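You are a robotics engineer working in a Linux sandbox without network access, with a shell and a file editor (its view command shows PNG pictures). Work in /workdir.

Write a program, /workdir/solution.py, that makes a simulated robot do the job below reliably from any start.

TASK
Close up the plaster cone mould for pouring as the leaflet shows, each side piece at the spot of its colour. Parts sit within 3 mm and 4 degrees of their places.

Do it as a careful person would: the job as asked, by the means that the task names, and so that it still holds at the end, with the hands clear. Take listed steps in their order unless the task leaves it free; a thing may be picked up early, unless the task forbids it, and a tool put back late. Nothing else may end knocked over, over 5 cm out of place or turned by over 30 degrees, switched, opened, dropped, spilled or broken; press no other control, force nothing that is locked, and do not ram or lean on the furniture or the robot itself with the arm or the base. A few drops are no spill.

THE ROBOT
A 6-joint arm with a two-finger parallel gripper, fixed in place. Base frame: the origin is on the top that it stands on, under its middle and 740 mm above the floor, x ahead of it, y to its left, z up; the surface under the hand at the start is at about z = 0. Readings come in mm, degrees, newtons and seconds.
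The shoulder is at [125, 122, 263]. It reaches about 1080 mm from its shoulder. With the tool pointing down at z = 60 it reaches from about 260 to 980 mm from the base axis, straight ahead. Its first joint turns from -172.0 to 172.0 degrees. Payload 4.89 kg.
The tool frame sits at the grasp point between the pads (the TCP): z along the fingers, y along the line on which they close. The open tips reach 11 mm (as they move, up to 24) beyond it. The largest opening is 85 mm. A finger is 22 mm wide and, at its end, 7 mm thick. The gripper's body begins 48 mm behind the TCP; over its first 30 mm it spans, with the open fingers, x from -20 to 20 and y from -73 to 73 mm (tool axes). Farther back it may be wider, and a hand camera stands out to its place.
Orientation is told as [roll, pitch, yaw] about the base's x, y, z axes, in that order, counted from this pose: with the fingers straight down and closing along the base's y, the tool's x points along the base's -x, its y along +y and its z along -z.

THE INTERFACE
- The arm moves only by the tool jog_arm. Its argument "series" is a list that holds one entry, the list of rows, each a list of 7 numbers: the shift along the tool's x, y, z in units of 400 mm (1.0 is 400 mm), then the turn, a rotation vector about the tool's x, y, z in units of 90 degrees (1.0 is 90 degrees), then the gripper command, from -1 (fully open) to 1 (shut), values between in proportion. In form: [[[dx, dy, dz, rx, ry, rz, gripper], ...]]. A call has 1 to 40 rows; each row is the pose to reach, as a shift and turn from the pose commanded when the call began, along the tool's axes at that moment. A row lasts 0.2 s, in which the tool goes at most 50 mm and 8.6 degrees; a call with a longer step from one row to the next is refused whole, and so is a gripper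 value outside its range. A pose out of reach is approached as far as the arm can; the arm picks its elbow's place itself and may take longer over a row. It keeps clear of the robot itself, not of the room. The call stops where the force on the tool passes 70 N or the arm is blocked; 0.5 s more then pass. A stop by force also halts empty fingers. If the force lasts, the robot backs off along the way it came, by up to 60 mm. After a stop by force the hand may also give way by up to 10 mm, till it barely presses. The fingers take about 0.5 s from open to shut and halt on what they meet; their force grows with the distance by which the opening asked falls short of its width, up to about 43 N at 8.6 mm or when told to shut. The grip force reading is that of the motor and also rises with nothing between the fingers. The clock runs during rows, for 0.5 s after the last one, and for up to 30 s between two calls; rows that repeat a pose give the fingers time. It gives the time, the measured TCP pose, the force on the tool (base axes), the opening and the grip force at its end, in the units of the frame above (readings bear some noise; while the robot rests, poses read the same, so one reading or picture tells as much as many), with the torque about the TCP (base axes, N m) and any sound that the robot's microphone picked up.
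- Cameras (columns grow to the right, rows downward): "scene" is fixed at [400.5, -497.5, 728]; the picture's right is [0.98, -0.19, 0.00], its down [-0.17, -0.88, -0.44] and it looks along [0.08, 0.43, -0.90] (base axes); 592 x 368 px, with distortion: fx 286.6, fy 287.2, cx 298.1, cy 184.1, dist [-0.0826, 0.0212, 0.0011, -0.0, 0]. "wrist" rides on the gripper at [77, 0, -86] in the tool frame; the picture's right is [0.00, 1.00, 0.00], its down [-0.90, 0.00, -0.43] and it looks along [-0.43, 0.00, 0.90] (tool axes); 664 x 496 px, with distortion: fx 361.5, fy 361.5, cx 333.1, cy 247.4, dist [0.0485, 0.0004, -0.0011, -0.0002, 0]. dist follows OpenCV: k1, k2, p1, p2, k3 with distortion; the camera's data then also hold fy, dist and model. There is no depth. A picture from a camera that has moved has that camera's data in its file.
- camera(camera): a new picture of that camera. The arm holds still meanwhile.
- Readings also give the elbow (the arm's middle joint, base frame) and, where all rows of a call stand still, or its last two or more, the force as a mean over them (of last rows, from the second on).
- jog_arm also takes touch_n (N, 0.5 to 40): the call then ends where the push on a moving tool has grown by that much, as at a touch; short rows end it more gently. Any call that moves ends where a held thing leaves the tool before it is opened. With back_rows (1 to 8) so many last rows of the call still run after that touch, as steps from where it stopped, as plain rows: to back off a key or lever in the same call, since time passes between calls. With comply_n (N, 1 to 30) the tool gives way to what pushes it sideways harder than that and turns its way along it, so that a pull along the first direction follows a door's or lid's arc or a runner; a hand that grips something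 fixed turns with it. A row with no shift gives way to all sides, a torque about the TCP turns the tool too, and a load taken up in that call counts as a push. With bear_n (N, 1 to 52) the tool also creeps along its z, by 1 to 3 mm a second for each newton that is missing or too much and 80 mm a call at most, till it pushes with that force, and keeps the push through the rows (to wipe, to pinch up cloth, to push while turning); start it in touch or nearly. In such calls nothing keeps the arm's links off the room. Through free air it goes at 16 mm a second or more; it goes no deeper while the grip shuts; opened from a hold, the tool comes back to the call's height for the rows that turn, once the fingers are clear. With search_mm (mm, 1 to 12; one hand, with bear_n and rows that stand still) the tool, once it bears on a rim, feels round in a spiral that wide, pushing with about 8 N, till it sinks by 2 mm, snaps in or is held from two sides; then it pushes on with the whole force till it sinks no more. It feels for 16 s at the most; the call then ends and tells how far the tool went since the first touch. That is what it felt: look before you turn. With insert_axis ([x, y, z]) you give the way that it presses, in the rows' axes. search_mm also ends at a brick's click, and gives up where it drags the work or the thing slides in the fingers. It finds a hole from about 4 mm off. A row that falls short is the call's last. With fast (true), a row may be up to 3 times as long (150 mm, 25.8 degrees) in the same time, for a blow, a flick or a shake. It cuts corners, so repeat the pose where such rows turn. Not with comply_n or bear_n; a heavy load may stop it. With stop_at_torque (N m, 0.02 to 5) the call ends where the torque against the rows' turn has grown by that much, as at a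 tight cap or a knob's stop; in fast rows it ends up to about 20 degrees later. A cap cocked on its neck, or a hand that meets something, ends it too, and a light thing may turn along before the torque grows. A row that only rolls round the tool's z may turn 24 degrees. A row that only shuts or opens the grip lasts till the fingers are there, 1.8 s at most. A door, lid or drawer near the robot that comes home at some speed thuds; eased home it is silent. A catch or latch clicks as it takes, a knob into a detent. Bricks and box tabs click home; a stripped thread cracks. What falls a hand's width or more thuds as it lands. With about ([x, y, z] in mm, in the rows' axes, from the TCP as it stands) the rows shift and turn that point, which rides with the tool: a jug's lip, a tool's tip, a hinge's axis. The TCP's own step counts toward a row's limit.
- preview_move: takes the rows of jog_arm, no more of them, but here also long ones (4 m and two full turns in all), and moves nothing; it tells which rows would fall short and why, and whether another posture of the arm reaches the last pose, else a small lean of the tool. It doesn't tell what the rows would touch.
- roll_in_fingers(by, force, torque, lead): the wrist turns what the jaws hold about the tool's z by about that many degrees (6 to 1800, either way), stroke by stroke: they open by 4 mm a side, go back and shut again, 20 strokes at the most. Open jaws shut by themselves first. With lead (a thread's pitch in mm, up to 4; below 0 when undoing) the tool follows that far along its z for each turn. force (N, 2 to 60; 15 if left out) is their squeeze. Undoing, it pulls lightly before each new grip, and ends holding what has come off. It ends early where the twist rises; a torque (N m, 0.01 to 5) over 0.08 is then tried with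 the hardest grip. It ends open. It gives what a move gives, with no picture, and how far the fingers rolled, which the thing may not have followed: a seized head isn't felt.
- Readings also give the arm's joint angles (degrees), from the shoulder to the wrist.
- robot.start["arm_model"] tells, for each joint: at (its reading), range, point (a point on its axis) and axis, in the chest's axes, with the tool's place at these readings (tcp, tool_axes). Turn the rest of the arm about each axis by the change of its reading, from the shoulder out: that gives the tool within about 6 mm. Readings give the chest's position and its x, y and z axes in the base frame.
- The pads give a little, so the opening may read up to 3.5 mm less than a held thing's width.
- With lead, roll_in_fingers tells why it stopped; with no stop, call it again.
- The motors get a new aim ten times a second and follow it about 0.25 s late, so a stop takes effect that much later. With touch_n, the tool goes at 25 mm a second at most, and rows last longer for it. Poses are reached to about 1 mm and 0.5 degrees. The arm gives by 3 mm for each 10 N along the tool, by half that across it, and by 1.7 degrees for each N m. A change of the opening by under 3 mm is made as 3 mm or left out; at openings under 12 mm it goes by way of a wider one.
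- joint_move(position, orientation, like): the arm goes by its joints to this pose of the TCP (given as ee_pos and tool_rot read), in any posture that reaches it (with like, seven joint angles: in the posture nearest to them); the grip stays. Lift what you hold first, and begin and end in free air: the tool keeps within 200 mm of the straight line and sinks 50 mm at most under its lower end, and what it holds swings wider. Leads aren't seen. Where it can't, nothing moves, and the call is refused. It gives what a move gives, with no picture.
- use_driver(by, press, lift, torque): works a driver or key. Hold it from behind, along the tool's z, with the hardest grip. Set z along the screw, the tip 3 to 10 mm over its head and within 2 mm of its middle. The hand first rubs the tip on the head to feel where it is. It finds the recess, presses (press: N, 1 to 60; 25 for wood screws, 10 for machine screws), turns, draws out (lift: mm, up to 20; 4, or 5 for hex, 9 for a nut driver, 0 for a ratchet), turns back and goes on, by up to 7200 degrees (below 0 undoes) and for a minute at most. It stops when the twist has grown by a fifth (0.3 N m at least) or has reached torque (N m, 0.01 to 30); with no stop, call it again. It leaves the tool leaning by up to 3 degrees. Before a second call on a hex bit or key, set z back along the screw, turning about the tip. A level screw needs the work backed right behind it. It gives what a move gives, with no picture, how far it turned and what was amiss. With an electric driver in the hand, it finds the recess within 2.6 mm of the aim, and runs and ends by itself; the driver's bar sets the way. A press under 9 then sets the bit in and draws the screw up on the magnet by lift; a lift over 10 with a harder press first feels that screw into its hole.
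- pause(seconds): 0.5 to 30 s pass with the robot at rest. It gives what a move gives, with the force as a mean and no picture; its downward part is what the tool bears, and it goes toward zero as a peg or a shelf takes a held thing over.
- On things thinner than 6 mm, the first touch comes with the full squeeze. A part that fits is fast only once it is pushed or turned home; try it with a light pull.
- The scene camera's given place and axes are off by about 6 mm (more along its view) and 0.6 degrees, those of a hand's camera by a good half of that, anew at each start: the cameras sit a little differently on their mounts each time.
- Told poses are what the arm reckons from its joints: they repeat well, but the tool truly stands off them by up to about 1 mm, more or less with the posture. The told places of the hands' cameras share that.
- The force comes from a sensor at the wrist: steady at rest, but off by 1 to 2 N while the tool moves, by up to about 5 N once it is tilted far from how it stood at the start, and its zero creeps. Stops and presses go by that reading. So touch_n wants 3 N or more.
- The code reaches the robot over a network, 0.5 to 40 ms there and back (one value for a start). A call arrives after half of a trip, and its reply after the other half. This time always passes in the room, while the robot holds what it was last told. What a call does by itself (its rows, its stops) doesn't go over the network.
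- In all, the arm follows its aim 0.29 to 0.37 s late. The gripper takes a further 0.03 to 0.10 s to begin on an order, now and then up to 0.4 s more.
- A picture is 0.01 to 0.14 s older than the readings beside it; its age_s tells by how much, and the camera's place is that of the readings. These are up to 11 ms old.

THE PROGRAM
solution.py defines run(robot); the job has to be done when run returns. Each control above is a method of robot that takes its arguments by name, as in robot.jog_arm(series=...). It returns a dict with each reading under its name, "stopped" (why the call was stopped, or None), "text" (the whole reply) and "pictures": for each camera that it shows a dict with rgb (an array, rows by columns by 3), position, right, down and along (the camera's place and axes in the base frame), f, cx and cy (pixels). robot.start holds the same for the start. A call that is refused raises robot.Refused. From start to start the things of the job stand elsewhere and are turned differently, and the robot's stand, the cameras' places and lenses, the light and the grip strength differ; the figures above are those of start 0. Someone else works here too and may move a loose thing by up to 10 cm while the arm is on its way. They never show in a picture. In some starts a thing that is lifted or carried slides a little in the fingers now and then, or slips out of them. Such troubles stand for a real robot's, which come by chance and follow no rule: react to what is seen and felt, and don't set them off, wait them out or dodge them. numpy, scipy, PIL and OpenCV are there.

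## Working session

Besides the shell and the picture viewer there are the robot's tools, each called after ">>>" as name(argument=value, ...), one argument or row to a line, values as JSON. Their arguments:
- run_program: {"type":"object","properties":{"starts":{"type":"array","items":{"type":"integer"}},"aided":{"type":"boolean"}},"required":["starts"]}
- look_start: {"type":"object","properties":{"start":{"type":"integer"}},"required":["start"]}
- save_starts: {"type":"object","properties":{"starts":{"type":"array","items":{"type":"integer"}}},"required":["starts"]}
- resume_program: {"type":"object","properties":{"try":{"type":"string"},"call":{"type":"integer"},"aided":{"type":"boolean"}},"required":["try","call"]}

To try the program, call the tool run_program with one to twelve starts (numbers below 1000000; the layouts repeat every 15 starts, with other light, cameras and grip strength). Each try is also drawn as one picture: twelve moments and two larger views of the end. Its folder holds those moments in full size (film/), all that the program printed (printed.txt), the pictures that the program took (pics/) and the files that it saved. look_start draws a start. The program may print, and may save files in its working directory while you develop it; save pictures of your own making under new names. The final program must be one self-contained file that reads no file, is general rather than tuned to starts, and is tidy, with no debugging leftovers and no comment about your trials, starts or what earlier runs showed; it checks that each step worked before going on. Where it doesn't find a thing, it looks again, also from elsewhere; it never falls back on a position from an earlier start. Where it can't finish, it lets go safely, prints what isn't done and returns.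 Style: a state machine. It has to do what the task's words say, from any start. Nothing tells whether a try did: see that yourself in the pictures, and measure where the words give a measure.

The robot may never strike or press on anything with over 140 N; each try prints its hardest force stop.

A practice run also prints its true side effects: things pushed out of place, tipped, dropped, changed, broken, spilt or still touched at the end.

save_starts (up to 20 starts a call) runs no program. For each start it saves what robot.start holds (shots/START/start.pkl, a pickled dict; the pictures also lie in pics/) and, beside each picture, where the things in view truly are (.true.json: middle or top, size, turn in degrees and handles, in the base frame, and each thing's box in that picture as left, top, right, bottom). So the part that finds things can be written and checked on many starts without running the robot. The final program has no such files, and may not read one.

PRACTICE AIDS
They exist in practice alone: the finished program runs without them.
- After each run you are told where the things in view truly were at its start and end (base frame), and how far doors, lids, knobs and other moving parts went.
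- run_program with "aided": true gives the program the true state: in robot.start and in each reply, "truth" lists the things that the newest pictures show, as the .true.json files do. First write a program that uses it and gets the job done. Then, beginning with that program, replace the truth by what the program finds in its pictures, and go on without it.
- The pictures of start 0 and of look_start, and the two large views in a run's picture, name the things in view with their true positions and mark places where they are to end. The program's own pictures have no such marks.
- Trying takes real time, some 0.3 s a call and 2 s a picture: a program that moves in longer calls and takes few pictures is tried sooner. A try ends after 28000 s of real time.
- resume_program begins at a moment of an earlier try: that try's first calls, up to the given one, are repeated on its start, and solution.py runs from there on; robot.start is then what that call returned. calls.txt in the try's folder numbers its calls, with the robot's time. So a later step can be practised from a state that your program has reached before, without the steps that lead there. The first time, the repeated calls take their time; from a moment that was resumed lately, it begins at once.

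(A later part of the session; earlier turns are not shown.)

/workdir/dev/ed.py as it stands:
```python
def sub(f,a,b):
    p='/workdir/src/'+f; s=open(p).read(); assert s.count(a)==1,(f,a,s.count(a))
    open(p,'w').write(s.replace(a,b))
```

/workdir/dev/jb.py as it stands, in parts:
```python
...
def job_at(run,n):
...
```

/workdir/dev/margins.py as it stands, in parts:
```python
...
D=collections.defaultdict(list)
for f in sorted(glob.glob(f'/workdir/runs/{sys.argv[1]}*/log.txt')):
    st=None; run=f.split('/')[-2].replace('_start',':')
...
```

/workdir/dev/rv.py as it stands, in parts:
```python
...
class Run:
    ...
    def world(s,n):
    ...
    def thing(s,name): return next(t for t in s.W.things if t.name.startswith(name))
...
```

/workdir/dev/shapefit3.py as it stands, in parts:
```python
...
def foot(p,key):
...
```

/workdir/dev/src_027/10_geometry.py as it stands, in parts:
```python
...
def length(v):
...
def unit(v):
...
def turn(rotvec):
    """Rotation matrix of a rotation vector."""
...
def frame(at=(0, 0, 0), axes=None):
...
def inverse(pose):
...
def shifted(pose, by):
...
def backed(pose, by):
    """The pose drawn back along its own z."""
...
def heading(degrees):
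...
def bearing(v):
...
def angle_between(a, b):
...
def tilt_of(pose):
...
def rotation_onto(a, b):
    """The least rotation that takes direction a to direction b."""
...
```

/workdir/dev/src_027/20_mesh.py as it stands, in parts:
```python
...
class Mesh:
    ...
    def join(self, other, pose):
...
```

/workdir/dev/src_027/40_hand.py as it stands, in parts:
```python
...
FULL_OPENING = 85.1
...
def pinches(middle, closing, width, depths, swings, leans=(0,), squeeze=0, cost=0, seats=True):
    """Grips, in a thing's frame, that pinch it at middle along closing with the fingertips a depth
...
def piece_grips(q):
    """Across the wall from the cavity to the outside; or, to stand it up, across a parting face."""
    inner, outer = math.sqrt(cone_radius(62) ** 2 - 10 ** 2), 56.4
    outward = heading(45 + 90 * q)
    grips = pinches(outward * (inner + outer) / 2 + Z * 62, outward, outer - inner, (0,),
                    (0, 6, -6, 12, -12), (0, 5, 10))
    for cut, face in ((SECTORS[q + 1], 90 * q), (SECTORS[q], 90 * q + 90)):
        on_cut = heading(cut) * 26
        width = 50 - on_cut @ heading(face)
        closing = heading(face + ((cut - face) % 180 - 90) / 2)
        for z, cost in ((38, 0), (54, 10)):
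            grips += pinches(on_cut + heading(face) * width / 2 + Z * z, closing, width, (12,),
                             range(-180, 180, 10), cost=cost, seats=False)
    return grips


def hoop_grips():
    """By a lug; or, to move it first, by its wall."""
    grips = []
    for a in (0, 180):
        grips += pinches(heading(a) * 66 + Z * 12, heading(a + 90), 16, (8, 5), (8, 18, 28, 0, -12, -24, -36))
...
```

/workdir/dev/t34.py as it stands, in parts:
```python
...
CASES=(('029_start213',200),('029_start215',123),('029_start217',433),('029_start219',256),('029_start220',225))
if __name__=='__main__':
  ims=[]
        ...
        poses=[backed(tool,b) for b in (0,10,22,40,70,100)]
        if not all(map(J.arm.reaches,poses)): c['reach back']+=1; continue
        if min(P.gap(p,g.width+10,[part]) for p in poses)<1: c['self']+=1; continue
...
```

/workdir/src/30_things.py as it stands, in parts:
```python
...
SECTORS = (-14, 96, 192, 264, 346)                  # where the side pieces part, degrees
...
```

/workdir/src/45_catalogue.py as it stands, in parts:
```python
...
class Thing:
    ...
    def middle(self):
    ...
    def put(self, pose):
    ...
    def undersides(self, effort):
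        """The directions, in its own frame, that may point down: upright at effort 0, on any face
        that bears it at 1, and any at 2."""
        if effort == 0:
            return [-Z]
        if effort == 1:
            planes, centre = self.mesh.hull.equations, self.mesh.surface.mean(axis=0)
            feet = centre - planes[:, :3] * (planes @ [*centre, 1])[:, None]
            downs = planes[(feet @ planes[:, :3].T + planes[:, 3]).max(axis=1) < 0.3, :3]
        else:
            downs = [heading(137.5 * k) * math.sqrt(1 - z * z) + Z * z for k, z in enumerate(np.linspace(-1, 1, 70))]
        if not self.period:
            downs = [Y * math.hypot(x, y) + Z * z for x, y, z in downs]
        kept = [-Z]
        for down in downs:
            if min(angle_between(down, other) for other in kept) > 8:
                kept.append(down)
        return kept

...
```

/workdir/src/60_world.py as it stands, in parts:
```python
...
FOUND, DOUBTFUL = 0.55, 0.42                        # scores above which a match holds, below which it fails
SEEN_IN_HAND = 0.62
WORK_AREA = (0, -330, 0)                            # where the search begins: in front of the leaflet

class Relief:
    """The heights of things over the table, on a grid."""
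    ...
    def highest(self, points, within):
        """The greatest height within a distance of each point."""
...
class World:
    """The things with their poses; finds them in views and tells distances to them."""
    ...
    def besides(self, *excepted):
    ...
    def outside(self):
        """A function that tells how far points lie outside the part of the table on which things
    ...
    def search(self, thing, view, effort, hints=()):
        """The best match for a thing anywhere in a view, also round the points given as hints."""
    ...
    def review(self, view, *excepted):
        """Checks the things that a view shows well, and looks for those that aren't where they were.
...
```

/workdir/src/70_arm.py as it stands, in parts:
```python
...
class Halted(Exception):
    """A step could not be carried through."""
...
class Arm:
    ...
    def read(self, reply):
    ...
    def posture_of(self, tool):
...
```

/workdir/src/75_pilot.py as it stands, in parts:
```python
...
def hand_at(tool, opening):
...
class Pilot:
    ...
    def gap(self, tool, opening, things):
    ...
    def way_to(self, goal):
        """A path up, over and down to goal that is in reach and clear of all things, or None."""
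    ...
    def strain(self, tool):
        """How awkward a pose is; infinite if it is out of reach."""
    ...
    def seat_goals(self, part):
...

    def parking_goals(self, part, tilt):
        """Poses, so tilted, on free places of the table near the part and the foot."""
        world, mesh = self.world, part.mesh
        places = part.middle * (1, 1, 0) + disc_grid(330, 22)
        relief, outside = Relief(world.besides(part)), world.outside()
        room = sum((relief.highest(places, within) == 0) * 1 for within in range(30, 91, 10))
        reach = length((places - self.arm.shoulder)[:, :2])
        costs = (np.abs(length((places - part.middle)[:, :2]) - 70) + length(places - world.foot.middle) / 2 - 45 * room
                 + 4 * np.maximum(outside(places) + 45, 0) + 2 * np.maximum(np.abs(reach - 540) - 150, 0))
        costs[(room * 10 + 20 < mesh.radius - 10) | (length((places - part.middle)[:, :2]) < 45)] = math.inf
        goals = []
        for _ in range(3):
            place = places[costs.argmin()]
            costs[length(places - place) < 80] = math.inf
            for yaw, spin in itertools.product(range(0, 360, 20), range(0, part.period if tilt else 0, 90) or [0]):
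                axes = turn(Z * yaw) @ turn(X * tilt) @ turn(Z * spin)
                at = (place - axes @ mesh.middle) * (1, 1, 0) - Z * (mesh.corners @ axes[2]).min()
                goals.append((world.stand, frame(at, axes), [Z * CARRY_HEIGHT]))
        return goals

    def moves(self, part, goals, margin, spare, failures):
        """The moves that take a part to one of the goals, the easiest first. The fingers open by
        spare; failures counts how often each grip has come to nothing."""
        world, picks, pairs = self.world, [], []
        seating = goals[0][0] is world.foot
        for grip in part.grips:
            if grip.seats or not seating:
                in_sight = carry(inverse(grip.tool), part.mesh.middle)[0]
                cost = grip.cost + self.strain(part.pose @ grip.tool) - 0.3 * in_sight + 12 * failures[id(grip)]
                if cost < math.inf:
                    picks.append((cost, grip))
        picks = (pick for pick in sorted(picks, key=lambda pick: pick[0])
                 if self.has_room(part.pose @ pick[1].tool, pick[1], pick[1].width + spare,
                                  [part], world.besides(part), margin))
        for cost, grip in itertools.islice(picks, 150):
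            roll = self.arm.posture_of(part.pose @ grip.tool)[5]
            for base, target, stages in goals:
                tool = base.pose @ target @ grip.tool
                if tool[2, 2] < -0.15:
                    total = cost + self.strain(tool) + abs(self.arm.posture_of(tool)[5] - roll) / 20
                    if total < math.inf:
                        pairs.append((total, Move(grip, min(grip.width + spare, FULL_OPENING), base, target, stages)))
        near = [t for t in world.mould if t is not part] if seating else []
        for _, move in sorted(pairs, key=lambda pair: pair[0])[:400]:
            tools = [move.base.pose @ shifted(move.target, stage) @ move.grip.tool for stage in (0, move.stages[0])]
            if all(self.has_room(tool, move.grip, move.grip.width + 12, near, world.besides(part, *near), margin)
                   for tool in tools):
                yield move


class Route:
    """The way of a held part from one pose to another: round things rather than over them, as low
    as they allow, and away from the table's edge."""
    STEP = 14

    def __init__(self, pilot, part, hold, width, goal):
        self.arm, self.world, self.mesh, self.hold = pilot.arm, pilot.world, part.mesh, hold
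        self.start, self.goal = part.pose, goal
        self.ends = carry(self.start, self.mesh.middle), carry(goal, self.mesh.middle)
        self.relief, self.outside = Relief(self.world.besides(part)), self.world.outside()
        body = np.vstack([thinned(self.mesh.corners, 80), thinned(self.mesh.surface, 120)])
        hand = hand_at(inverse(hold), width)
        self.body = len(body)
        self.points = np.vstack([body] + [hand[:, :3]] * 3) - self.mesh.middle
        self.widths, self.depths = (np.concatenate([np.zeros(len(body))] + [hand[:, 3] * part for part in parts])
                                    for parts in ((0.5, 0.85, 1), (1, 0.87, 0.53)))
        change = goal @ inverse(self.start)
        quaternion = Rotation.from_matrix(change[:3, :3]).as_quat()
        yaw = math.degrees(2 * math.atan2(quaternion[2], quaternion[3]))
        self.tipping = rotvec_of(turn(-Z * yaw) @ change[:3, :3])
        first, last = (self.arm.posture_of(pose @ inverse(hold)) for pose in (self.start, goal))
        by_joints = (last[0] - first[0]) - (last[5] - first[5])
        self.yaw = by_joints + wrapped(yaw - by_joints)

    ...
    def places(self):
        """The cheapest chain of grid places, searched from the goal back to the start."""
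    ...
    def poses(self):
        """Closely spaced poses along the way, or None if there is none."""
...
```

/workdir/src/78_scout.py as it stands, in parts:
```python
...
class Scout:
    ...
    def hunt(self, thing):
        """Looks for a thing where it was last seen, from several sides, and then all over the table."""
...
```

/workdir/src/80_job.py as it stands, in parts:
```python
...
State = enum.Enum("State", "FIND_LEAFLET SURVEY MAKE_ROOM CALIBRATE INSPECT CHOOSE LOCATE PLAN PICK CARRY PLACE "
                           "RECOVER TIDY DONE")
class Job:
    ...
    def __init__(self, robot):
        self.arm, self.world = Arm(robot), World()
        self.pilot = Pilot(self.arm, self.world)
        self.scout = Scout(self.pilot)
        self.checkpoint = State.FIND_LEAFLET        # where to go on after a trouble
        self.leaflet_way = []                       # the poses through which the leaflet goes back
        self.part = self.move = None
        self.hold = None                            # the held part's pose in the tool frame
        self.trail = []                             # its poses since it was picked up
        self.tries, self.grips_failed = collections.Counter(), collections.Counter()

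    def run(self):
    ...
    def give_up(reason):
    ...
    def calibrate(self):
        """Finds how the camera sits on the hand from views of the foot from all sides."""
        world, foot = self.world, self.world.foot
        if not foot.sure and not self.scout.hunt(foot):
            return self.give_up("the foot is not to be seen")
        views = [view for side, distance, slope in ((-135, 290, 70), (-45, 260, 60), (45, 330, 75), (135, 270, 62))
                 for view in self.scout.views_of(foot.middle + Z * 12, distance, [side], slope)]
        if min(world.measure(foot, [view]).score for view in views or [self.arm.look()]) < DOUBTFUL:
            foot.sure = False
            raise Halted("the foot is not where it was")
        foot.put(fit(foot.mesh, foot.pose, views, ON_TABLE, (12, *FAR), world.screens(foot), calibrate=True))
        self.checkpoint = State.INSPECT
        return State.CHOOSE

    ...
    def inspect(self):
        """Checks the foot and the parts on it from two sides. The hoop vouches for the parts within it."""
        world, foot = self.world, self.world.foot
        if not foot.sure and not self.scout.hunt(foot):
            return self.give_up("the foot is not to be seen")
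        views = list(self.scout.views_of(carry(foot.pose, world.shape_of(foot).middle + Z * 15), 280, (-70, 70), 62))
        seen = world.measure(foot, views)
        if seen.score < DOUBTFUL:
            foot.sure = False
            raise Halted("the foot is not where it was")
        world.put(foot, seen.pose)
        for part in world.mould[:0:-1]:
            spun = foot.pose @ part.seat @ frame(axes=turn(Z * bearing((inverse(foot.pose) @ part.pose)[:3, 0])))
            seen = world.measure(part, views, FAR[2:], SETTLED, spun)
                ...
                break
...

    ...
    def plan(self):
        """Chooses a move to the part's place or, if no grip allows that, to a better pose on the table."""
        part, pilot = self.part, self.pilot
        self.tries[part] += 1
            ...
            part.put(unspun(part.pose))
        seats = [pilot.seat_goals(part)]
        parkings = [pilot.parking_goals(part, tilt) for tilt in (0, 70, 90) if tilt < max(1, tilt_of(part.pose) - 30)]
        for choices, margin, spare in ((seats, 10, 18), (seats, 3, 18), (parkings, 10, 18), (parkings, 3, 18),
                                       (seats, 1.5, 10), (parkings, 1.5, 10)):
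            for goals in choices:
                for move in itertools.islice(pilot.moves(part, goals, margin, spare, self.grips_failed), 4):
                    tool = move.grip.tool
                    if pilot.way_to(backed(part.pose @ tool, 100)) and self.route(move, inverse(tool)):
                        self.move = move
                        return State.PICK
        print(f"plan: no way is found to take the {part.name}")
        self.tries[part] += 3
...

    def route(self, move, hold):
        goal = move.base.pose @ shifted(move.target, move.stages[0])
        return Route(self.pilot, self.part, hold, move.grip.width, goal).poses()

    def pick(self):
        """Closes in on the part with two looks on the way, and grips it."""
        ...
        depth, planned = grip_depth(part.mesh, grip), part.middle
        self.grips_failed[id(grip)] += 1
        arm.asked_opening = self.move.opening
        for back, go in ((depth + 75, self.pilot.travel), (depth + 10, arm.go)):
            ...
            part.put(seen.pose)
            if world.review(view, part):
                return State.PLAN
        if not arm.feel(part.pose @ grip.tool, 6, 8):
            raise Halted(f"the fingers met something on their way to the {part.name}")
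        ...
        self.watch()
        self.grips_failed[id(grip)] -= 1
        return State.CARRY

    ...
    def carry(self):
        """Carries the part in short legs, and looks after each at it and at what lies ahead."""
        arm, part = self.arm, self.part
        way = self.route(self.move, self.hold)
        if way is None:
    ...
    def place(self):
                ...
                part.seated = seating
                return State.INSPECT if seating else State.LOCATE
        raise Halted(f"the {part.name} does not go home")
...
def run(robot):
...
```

View /workdir/dev/img/z.png

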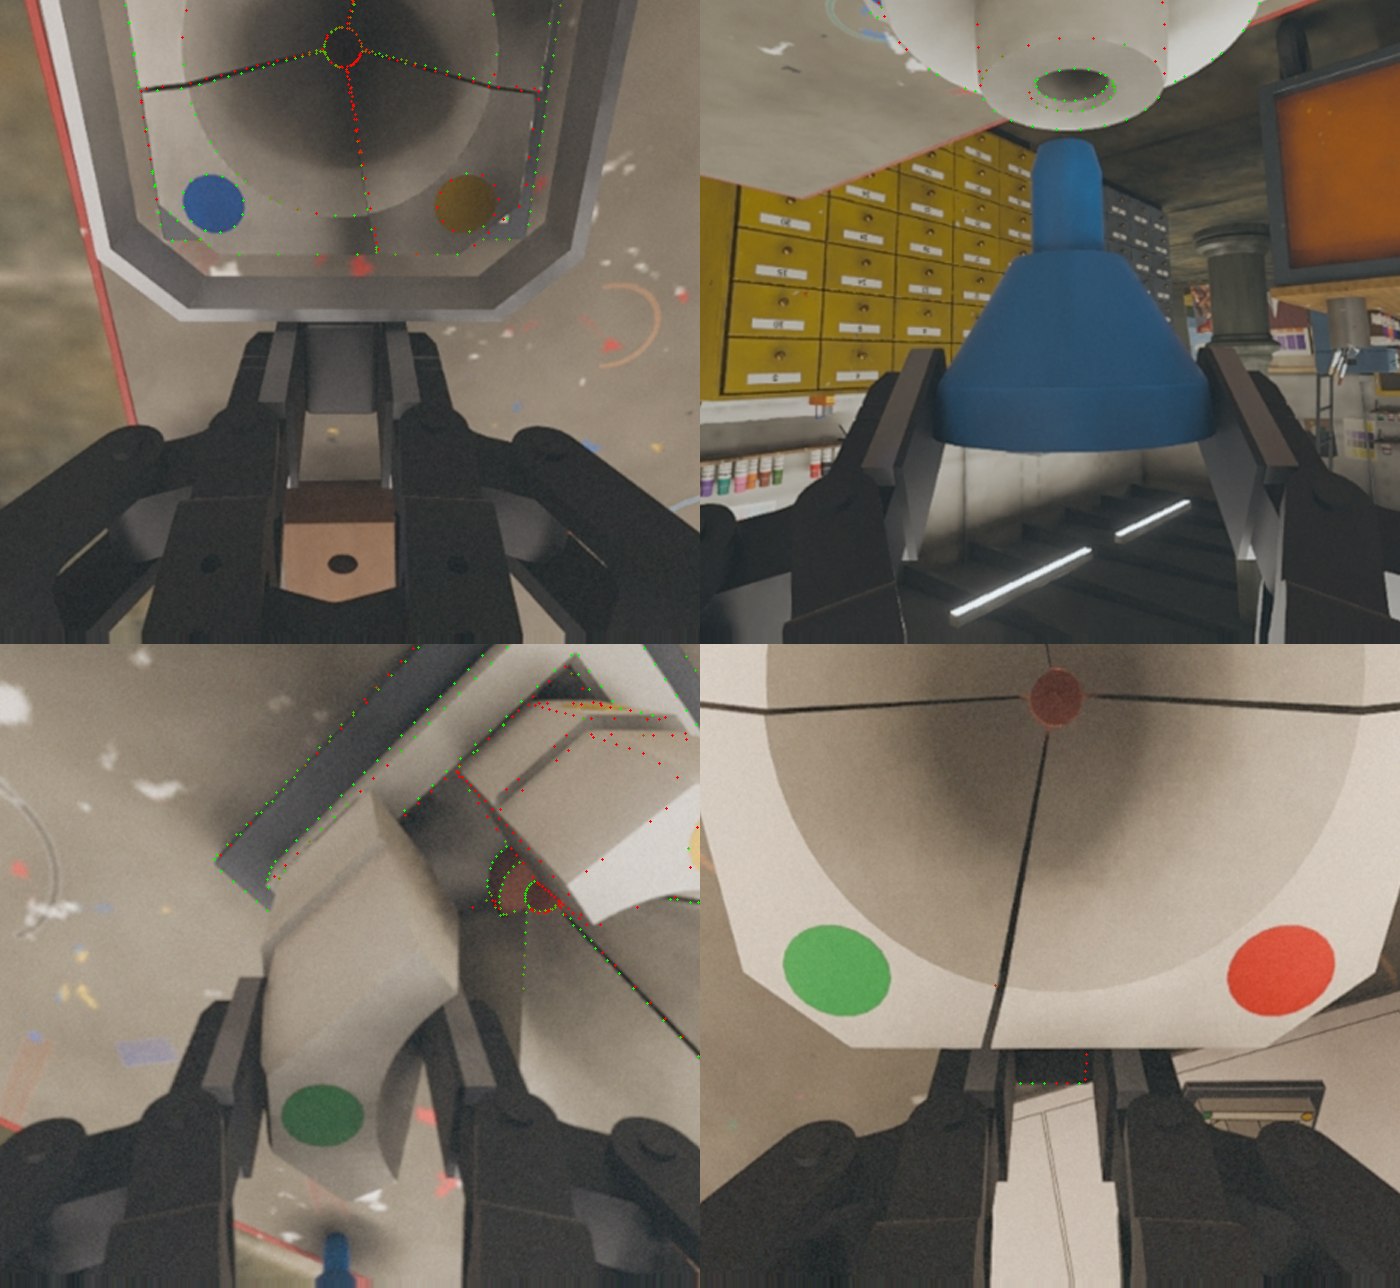

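```bash
cd /workdir; python - <<'E'
import sys; sys.path.insert(0,'dev')
from ed import sub
sub('40_hand.py','''    """Across the wall from the cavity to the outside; or, to stand it up, across a parting face."""
''','''    """Across the wall from the cavity to the outside; or, to stand it up, across a parting face
    or from edge to edge."""
''')
sub('40_hand.py','''                             range(-180, 180, 10), cost=cost, seats=False)
    return grips
''','''                             range(-180, 180, 10), cost=cost, seats=False)
    for z, half, cost in ((38, 50, 10), (64, 47, 25)):
        first, last = (ray * half / abs(ray).max() + Z * z for ray in map(heading, SECTORS[q:q + 2]))
        if length(last - first) < FULL_OPENING - 6:
            grips += pinches((first + last) / 2, unit(last - first), length(last - first), (9, 5),
                             range(-180, 180, 10), cost=cost, seats=False)
    return grips
''')
sub('45_catalogue.py','''[Y * math.hypot(x, y) + Z * z for''','''[Z * z - Y * math.hypot(x, y) for''')
sub('60_world.py','''SEEN_IN_HAND = 0.62
''','''SEEN_IN_HAND, DOUBTFUL_CLOSE_UP = 0.62, 0.33
''')
sub('75_pilot.py','''    def parking_goals(self, part, tilt):
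        """Poses, so tilted, on free places of the table near the part and the foot."""
''','''    def parking_goals(self, part, underside):
        """Poses on that underside, on free places of the table near the part and the foot."""
''')
sub('75_pilot.py','''            for yaw, spin in itertools.product(range(0, 360, 20), range(0, part.period if tilt else 0, 90) or [0]):
                axes = turn(Z * yaw) @ turn(X * tilt) @ turn(Z * spin)
''','''            for yaw in range(0, 360, 20):
                axes = turn(Z * yaw) @ rotation_onto(underside, -Z)
''')
sub('75_pilot.py','''    def moves(self, part, goals, margin, spare, failures):
        """The moves that take a part to one of the goals, the easiest first. The fingers open by
        spare; failures counts how often each grip has come to nothing."""
''','''    def choices(self, part):
        """What may be done for a part, the best first, as (part, goals, margin, spare): take it to its
        place; park it more upright; park it as it lies; park a part that stands in the way."""
        undersides, down = sorted(part.undersides(1), key=lambda side: side[2]), -part.pose[2, :3]
        seats = [self.seat_goals(part)]
        parkings = [self.parking_goals(part, side) for side in undersides
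                    if angle_between(side, -Z) < max(1, tilt_of(part.pose) - 30)]
        as_it_lies = [self.parking_goals(part, max(undersides, key=lambda side: side @ down))]
        for kinds, margin, spare in ((seats, 10, 18), (seats, 3, 18), (parkings, 10, 18), (parkings, 3, 18),
                                     (as_it_lies, 3, 18), (seats, 1.5, 10), (parkings + as_it_lies, 1.5, 10)):
            yield from ((part, goals, margin, spare) for goals in kinds)
        for other in sorted(self.world.besides(part), key=lambda other: length(other.middle - part.middle)):
            if other in self.world.parts and not other.seated and length(other.middle - part.middle) < 170:
                yield other, self.parking_goals(other, -Z), 1.5, 12

    def moves(self, part, goals, margin, spare, uses):
        """The moves that take a part to one of the goals, the easiest first. The fingers open by
        spare; uses counts how often each grip has been tried."""
''')
sub('75_pilot.py','12 * failures[id(grip)]','12 * uses[id(grip)]')
sub('80_job.py','self.tries, self.grips_failed =','self.tries, self.grip_uses =')
sub('80_job.py','''        self.grips_failed[id(grip)] += 1
''','''        self.grip_uses[id(grip)] += 1
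''')
sub('80_job.py','''        self.grips_failed[id(grip)] -= 1
''','')
sub('80_job.py','''        if not foot.sure and not self.scout.hunt(foot):
            return self.give_up("the foot is not to be seen")
        views = list(self.scout''','''        for thing in (foot, self.part):
            if not thing.sure and not self.scout.hunt(thing):
                return self.give_up(f"the {thing.name} is not to be seen")
        views = list(self.scout''')
sub('80_job.py','''        """Chooses a move to the part's place or, if no grip allows that, to a better pose on the table."""
''','''        """Chooses a move to the part's place or, if no grip allows that, one that helps towards it."""
''')
sub('80_job.py','''        seats = [pilot.seat_goals(part)]
        parkings = [pilot.parking_goals(part, tilt) for tilt in (0, 70, 90) if tilt < max(1, tilt_of(part.pose) - 30)]
        for choices, margin, spare in ((seats, 10, 18), (seats, 3, 18), (parkings, 10, 18), (parkings, 3, 18),
                                       (seats, 1.5, 10), (parkings, 1.5, 10)):
            for goals in choices:
                for move in itertools.islice(pilot.moves(part, goals, margin, spare, self.grips_failed), 4):
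                    tool = move.grip.tool
                    if pilot.way_to(backed(part.pose @ tool, 100)) and self.route(move, inverse(tool)):
                        self.move = move
                        return State.PICK
''','''        for taken, *choice in pilot.choices(part):
            for move in itertools.islice(pilot.moves(taken, *choice, self.grip_uses), 4):
                tool = move.grip.tool
                if pilot.way_to(backed(taken.pose @ tool, 100)) and Route(pilot, taken, inverse(tool), move).poses():
                    self.part, self.move = taken, move
                    return State.PICK
''')
sub('80_job.py','''    def route(self, move, hold):
        goal = move.base.pose @ shifted(move.target, move.stages[0])
        return Route(self.pilot, self.part, hold, move.grip.width, goal).poses()

''','')
sub('80_job.py','''way = self.route(self.move, self.hold)''','''way = Route(self.pilot, part, self.hold, self.move).poses()''')
sub('75_pilot.py','''    def __init__(self, pilot, part, hold, width, goal):
        self.arm, self.world, self.mesh, self.hold = pilot.arm, pilot.world, part.mesh, hold
        self.start, self.goal = part.pose, goal
        self.ends = carry(self.start, self.mesh.middle), carry(goal, self.mesh.middle)
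''','''    def __init__(self, pilot, part, hold, move):
        self.arm, self.world, self.mesh, self.hold = pilot.arm, pilot.world, part.mesh, hold
        self.start, self.goal = part.pose, move.base.pose @ shifted(move.target, move.stages[0])
        self.ends = carry(self.start, self.mesh.middle), carry(self.goal, self.mesh.middle)
''')
sub('75_pilot.py','hand = hand_at(inverse(hold), width)','hand = hand_at(inverse(hold), move.grip.width)')
sub('75_pilot.py','change = goal @ inverse(self.start)','change = self.goal @ inverse(self.start)')
sub('75_pilot.py','for pose in (self.start, goal))','for pose in (self.start, self.goal))')
sub('75_pilot.py','''"""The way of a held part from one pose to another: round things''','''"""The way of a held part to a move's first stage: round things''')
sub('80_job.py','''            if world.review(view, part):
                return State.PLAN
''','''            if world.review(view, part):
                return State.CHOOSE
''')
sub('80_job.py','State.INSPECT if seating else State.LOCATE','State.INSPECT if seating else State.CHOOSE')
sub('80_job.py','''            if seen.score < DOUBTFUL:
                foot.sure = False
                raise Halted("the foot is not where it was")
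            world.put(foot, seen.pose)

    def place''','''            if seen.score < DOUBTFUL_CLOSE_UP:
                foot.sure = False
                raise Halted("the foot is not where it was")
            world.put(foot, seen.pose)

    def place''')
E
cd dev; cat > t38.py <<'E'
"""offline: random fallen poses -> can the planner bring the part home?"""
from jb import *
import re
def chain(J,part,log):
    W=J.world
    for k in range(5):
        J.part=part; t0=time.time(); st=J.plan(); dt=time.time()-t0
        if st is not State.PICK: log.append(f'FAIL({dt:.0f}s)'); return False
        m=J.move; p=J.part; goal=m.base.pose@m.target
        log.append(f"{'' if p is part else p.name+':'}{'seat' if m.base is W.foot else 'park%.0f'%tilt_of(goal)}/w{m.grip.width:.0f}({dt:.0f}s)")
        if m.base is W.foot: return True
        p.put(goal)
    return False
def fallen(J,part,dice):
    W=J.world; downs=part.undersides(1); others=W.besides(part); rel=Relief(others)
    while True:
        d=downs[dice.integers(1,len(downs))]
        axes=turn(Z*dice.uniform(0,360))@rotation_onto(d,-Z)
        at=W.foot.middle*(1,1,0)+heading(dice.uniform(0,360))*dice.uniform(100,210)
        pose=frame((at-axes@part.mesh.middle)*(1,1,0)-Z*(part.mesh.corners@axes[2]).min(),axes)
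        if rel.highest(carry(pose,part.mesh.surface),0).max()==0 and W.outside()(at)<0: return pose
if __name__=='__main__':
    import io,contextlib
    names=sys.argv[1].split(','); N=int(sys.argv[2]); seed=int(sys.argv[3]); runs=sorted(glob.glob('/workdir/runs/028_*')); ok=0
    for i in ([int(a) for a in sys.argv[4:]] or range(N)):
        dice=np.random.default_rng([seed,i]); run=runs[dice.integers(len(runs))]; name=names[i%len(names)]
        n=int(re.search(r'\[ *(\d+) +\d+s\] LOCATE '+name,open(run+'/log.txt').read())[1])
        r,J,v=job_at(run,n+2); part=r.thing(name); pose=fallen(J,part,dice); part.put(pose); log=[]
        d=(-pose[2,:3]).round(1); rel=(inverse(J.world.foot.pose)@pose); mid=part.middle
        with contextlib.redirect_stdout(io.StringIO()): res=chain(J,part,log)
        ok+=res; print(i,run[-3:],name,'down',d,'at',mid.round(),'from foot',carry(rel,part.mesh.middle)[:2].round(),' '.join(log),flush=True)
    print(ok,'ok')
E
python - <<'E'
import sys; sys.path.insert(0,'/workdir/dev')
from lib import *
np.set_printoptions(suppress=True,precision=2,linewidth=200)
for p in World().parts: print(p.name,[f'{angle_between(d,-Z):.0f}/{bearing(d):.0f}' for d in p.undersides(1)],len(p.grips))
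E
(python t38.py red,blue 16 0 > /tmp/a.txt & python t38.py yellow,green 16 1 > /tmp/b.txt; wait); cat /tmp/a.txt /tmp/b.txt
```

```text
tip insert ['0/-180', '56/-90', '90/-90', '180/0'] 1080
red piece ['0/-180', '90/-174', '179/90', '90/-104', '90/45', '101/-139', '90/90', '90/-0'] 462
blue piece ['0/-180', '90/6', '180/6', '90/-78', '90/138', '90/180', '103/-36', '90/90'] 606
yellow piece ['0/-180', '90/102', '90/-6', '180/-6', '90/-135', '106/48', '90/180', '96/-90'] 606
green piece ['0/-180', '90/76', '179/125', '90/174', '90/-48', '105/125', '90/-0', '90/-90'] 606
hoop ['0/-180', '90/90', '90/45', '90/135', '90/-44', '90/-90', '90/180', '90/0', '180/0', '90/-135'] 224
cover ['0/-180', '90/-90', '180/0'] 1272
funnel ['0/-180', '67/-90', '180/0'] 840
0 211 red down [-0.  0.  1.] at [391. -81.  48.] from foot [  27. -178.] park90/w53(2s) park0/w53(0s) seat/w36(1s)
1 207 blue down [ 0.2 -1.   0. ] at [ 468. -202.   24.] from foot [  18. -176.] park0/w47(1s) seat/w36(1s)
2 212 red down [-1.  -0.1 -0. ] at [ 553. -301.   24.] from foot [-153.   -5.] park90/w56(1s) park0/w56(1s) seat/w36(1s)
3 207 blue down [-0.  1. -0.] at [ 407. -217.   30.] from foot [  79. -161.] park90/w47(1s) park0/w47(1s) seat/w36(1s)
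4 206 red down [-0.2 -1.   0. ] at [ 298. -282.   23.] from foot [130. -73.] park90/w53(1s) park90/w53(1s) park0/w53(1s) seat/w36(1s)
5 209 blue down [ 0.2 -1.   0. ] at [ 615. -256.   24.] from foot [  90. -144.] yellow piece:park0/w36(3s) park90/w47(1s) park90/w47(1s) park90/w47(1s) park90/w47(1s)
6 206 red down [-0.7 -0.6  0.2] at [ 274. -315.   19.] from foot [159. -43.] park101/w78(1s) park101/w78(1s) park101/w78(1s) park101/w78(1s) park101/w78(1s)
7 210 blue down [ 1.   0.1 -0. ] at [ 513. -246.   23.] from foot [ -95. -159.] park0/w55(1s) seat/w36(1s)
8 204 red down [-0.2 -1.   0. ] at [ 353. -195.   23.] from foot [ -15. -176.] park0/w53(1s) seat/w36(0s)
9 204 blue down [ 1.   0.1 -0. ] at [ 642. -413.   23.] from foot [151. 145.] park90/w55(1s) park0/w55(1s) seat/w36(1s)
10 204 red down [-0.  1. -0.] at [ 368. -292.   31.] from foot [  78. -144.] park90/w53(1s) park90/w53(1s) park90/w53(2s) park0/w53(1s) seat/w36(1s)
11 202 blue down [-0.  1. -0.] at [ 390. -222.   30.] from foot [-138.  -81.] park90/w47(1s) park90/w47(2s) park90/w47(1s) park90/w47(1s) park90/w47(1s)
12 212 red down [-0.7 -0.6  0.2] at [ 401. -353.   19.] from foot [-108. -159.] green piece:park0/w36(3s) park101/w78(1s) park101/w78(1s) park101/w78(1s) park101/w78(1s)
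13 209 blue down [ 0.8 -0.6  0.2] at [ 294. -299.   20.] from foot [ 67. 178.] park103/w75(1s) park103/w75(1s) park103/w75(4s) park103/w75(2s) park103/w75(2s)
14 208 red down [-0.7 -0.6  0.2] at [408. 535.  19.] from foot [  37. -146.] park0/w78(1s) seat/w36(1s)
15 209 blue down [ 0.2 -1.   0. ] at [ 557. -186.   24.] from foot [163. -91.] park90/w47(1s) park90/w47(1s) park90/w47(1s) park90/w47(1s) park90/w47(1s)
10 ok
0 206 yellow down [-0.7 -0.7  0. ] at [ 563. -177.   24.] from foot [-146. -143.] park0/w60(1s) seat/w36(0s)
1 207 green down [-0. -1.  0.] at [ 615. -310.   24.] from foot [-130.  -71.] park0/w53(1s) seat/w36(0s)
2 208 yellow down [-1.  0. -0.] at [314. 623.  24.] from foot [141. -70.] park90/w45(1s) park90/w45(1s) park90/w45(1s) park90/w45(1s) park90/w45(1s)
3 206 green down [ 0.2  1.  -0. ] at [ 244. -283.   19.] from foot [184. -80.] hoop:park0/w16(2s) FAIL(0s)
4 208 yellow down [ 0. -0.  1.] at [410. 398.  48.] from foot [ -98. -123.] park90/w45(2s) park0/w45(1s) seat/w36(1s)
5 210 green down [ 1. -0.  0.] at [ 247. -365.   27.] from foot [182. -69.] park0/w44(1s) seat/w36(0s)
6 209 yellow down [-1.  0. -0.] at [ 474. -227.   24.] from foot [127.  -5.] park0/w45(1s) seat/w36(1s)
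7 210 green down [-0. -1.  0.] at [ 461. -236.   24.] from foot [ -45. -173.] park0/w53(1s) seat/w36(1s)
8 201 yellow down [-1.  0. -0.] at [690.  56.  24.] from foot [146. -67.] park0/w45(1s) seat/w36(1s)
9 204 green down [-0.  0.  1.] at [ 667. -360.   48.] from foot [ 93. 161.] park90/w44(2s) park0/w44(1s) seat/w36(1s)
10 203 yellow down [-0.7 -0.7  0. ] at [ 591. -453.   24.] from foot [168. -69.] park0/w60(1s) seat/w36(1s)
11 211 green down [ 0.2  1.  -0. ] at [ 492. -135.   19.] from foot [ 124. -117.] FAIL(0s)
12 211 yellow down [-0.7 -0.7  0. ] at [403. -50.  24.] from foot [   7. -152.] park90/w60(1s) park90/w60(1s) park0/w56(1s) seat/w36(1s)
13 204 green down [-1.   0.1 -0. ] at [ 672. -203.   25.] from foot [-62. 139.] park90/w44(1s) park90/w44(1s) park90/w44(1s) park0/w44(1s) seat/w36(1s)
14 211 yellow down [0.6 0.7 0.3] at [343.  25.  21.] from foot [ -88. -168.] park106/w60(1s) park106/w60(2s) park106/w60(3s) park106/w60(2s) park106/w60(2s)
15 204 green down [-0. -1.  0.] at [ 487. -444.   24.] from foot [207.  -2.] park0/w53(1s) seat/w36(1s)
12 ok
```

```bash
cd /workdir/dev; cat > t39.py <<'E'
from t38 import *
def why(J,part):
    W=J.world; P=J.pilot; c=collections.Counter(); ok=[]
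    for g in part.grips:
        tool=part.pose@g.tool
        if tool[2,2]>-0.3: continue
        if g.tool[2,2]>-0.15: continue
        shut=hand_at(tool,g.width)
        if (shut[:,2]-shut[:,3]).min()<2: c['table']+=1; continue
        if P.strain(tool)==math.inf: c['reach']+=1; continue
        poses=[backed(tool,b) for b in (0,10,22,40,70,100)]
        if not all(map(J.arm.reaches,poses)): c['reach back']+=1; continue
        if min(P.gap(p,g.width+18,[part]) for p in poses)<1: c['self']+=1; continue
        if min(P.gap(p,g.width+18,W.besides(part)) for p in poses)<3: c['others']+=1; continue
        ok.append(g)
    goals=P.parking_goals(part,-Z)
    print('   at',part.middle.round(),'picks',dict(c),'ok',len(ok),'places',[g[1][:2,3].round() for g in goals[::18]])
    for m in itertools.islice(P.moves(part,goals,3,18,J.grip_uses),6):
        R=Route(P,part,inverse(m.grip.tool),m)
        print('      pick',J.arm.posture_of(part.pose@m.grip.tool).round(),'put',J.arm.posture_of(m.target@m.grip.tool).round(),'way',P.way_to(backed(part.pose@m.grip.tool,100)) is not None,'chain',R.places() is not None,'route',R.poses() is not None, 'yaw',round(R.yaw))
names=sys.argv[1].split(','); seed=int(sys.argv[2]); runs=sorted(glob.glob('/workdir/runs/028_*'))
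for i in map(int,sys.argv[3:]):
    dice=np.random.default_rng([seed,i]); run=runs[dice.integers(len(runs))]; name=names[i%len(names)]
    n=int(re.search(r'\[ *(\d+) +\d+s\] LOCATE '+name,open(run+'/log.txt').read())[1])
    r,J,v=job_at(run,n+2); part=r.thing(name); part.put(fallen(J,part,dice)); print(i,name,(-part.pose[2,:3]).round(1),'foot',J.world.foot.middle)
    for k in range(2):
        why(J,part); J.part=part
        if J.plan() is not State.PICK: break
        J.part.put(J.move.base.pose@J.move.target)
E
python t39.py red,blue 0 6 11 15; python t39.py yellow,green 1 2 11 14
```

```text
6 red [-0.7 -0.6  0.2] foot [ 436.7 -337.3   18.2]
   at [ 274. -315.   19.] picks {'table': 47, 'reach': 2, 'others': 1} ok 6 places [array([ 361., -180.]), array([ 251., -400.]), array([ 273., -158.])]
   at [ 384. -161.   19.] picks {'table': 47, 'reach': 2, 'others': 6} ok 1 places [array([ 405., -202.]), array([ 317., -202.]), array([ 625., -224.])]
11 blue [-0.  1. -0.] foot [ 485.9 -350.6   18.1]
   at [ 390. -222.   30.] picks {'others': 4, 'reach back': 9, 'table': 46, 'reach': 1} ok 8 places [array([ 460., -198.]), array([ 350., -308.]), array([ 372., -198.])]
   at [ 434. -178.   30.] picks {'others': 8, 'reach back': 8, 'table': 46, 'self': 1} ok 5 places [array([ 416., -220.]), array([ 702., -220.]), array([ 350., -308.])]
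15 blue [ 0.2 -1.   0. ] foot [ 476.6 -354.5   18. ]
   at [ 557. -186.   24.] picks {'table': 52, 'reach': 18, 'others': 2} ok 4 places [array([ 670., -338.]), array([ 450., -228.]), array([ 318., -316.])]
   at [ 645. -318.   24.] picks {'table': 52, 'reach': 18} ok 6 places [array([ 670., -404.]), array([ 582., -206.]), array([ 450., -228.])]
2 yellow [-1.  0. -0.] foot [270.9 472.   18.6]
   at [314. 623.  24.] picks {'reach': 16, 'table': 54} ok 6 places [array([295., 693.]), array([207., 671.]), array([383., 671.])]
   at [270. 667.  24.] picks {'reach': 16, 'table': 54} ok 6 places [array([229., 671.]), array([361., 671.]), array([141., 693.])]
11 green [ 0.2  1.  -0. ] foot [532.2  31.3  18.4]
   at [ 492. -135.   19.] picks {'table': 76} ok 0 places [array([403., -87.]), array([ 491., -153.]), array([337., -21.])]
plan: no way is found to take the green piece
14 yellow [0.6 0.7 0.3] foot [531.9  31.3  18.2]
   at [343.  25.  21.] picks {'table': 40, 'reach': 24} ok 8 places [array([434., -59.]), array([500., 205.]), array([346., -15.])]
   at [409. -85.  21.] picks {'table': 40, 'reach': 24} ok 8 places [array([ 456., -103.]), array([390., -15.]), array([500., 205.])]
```

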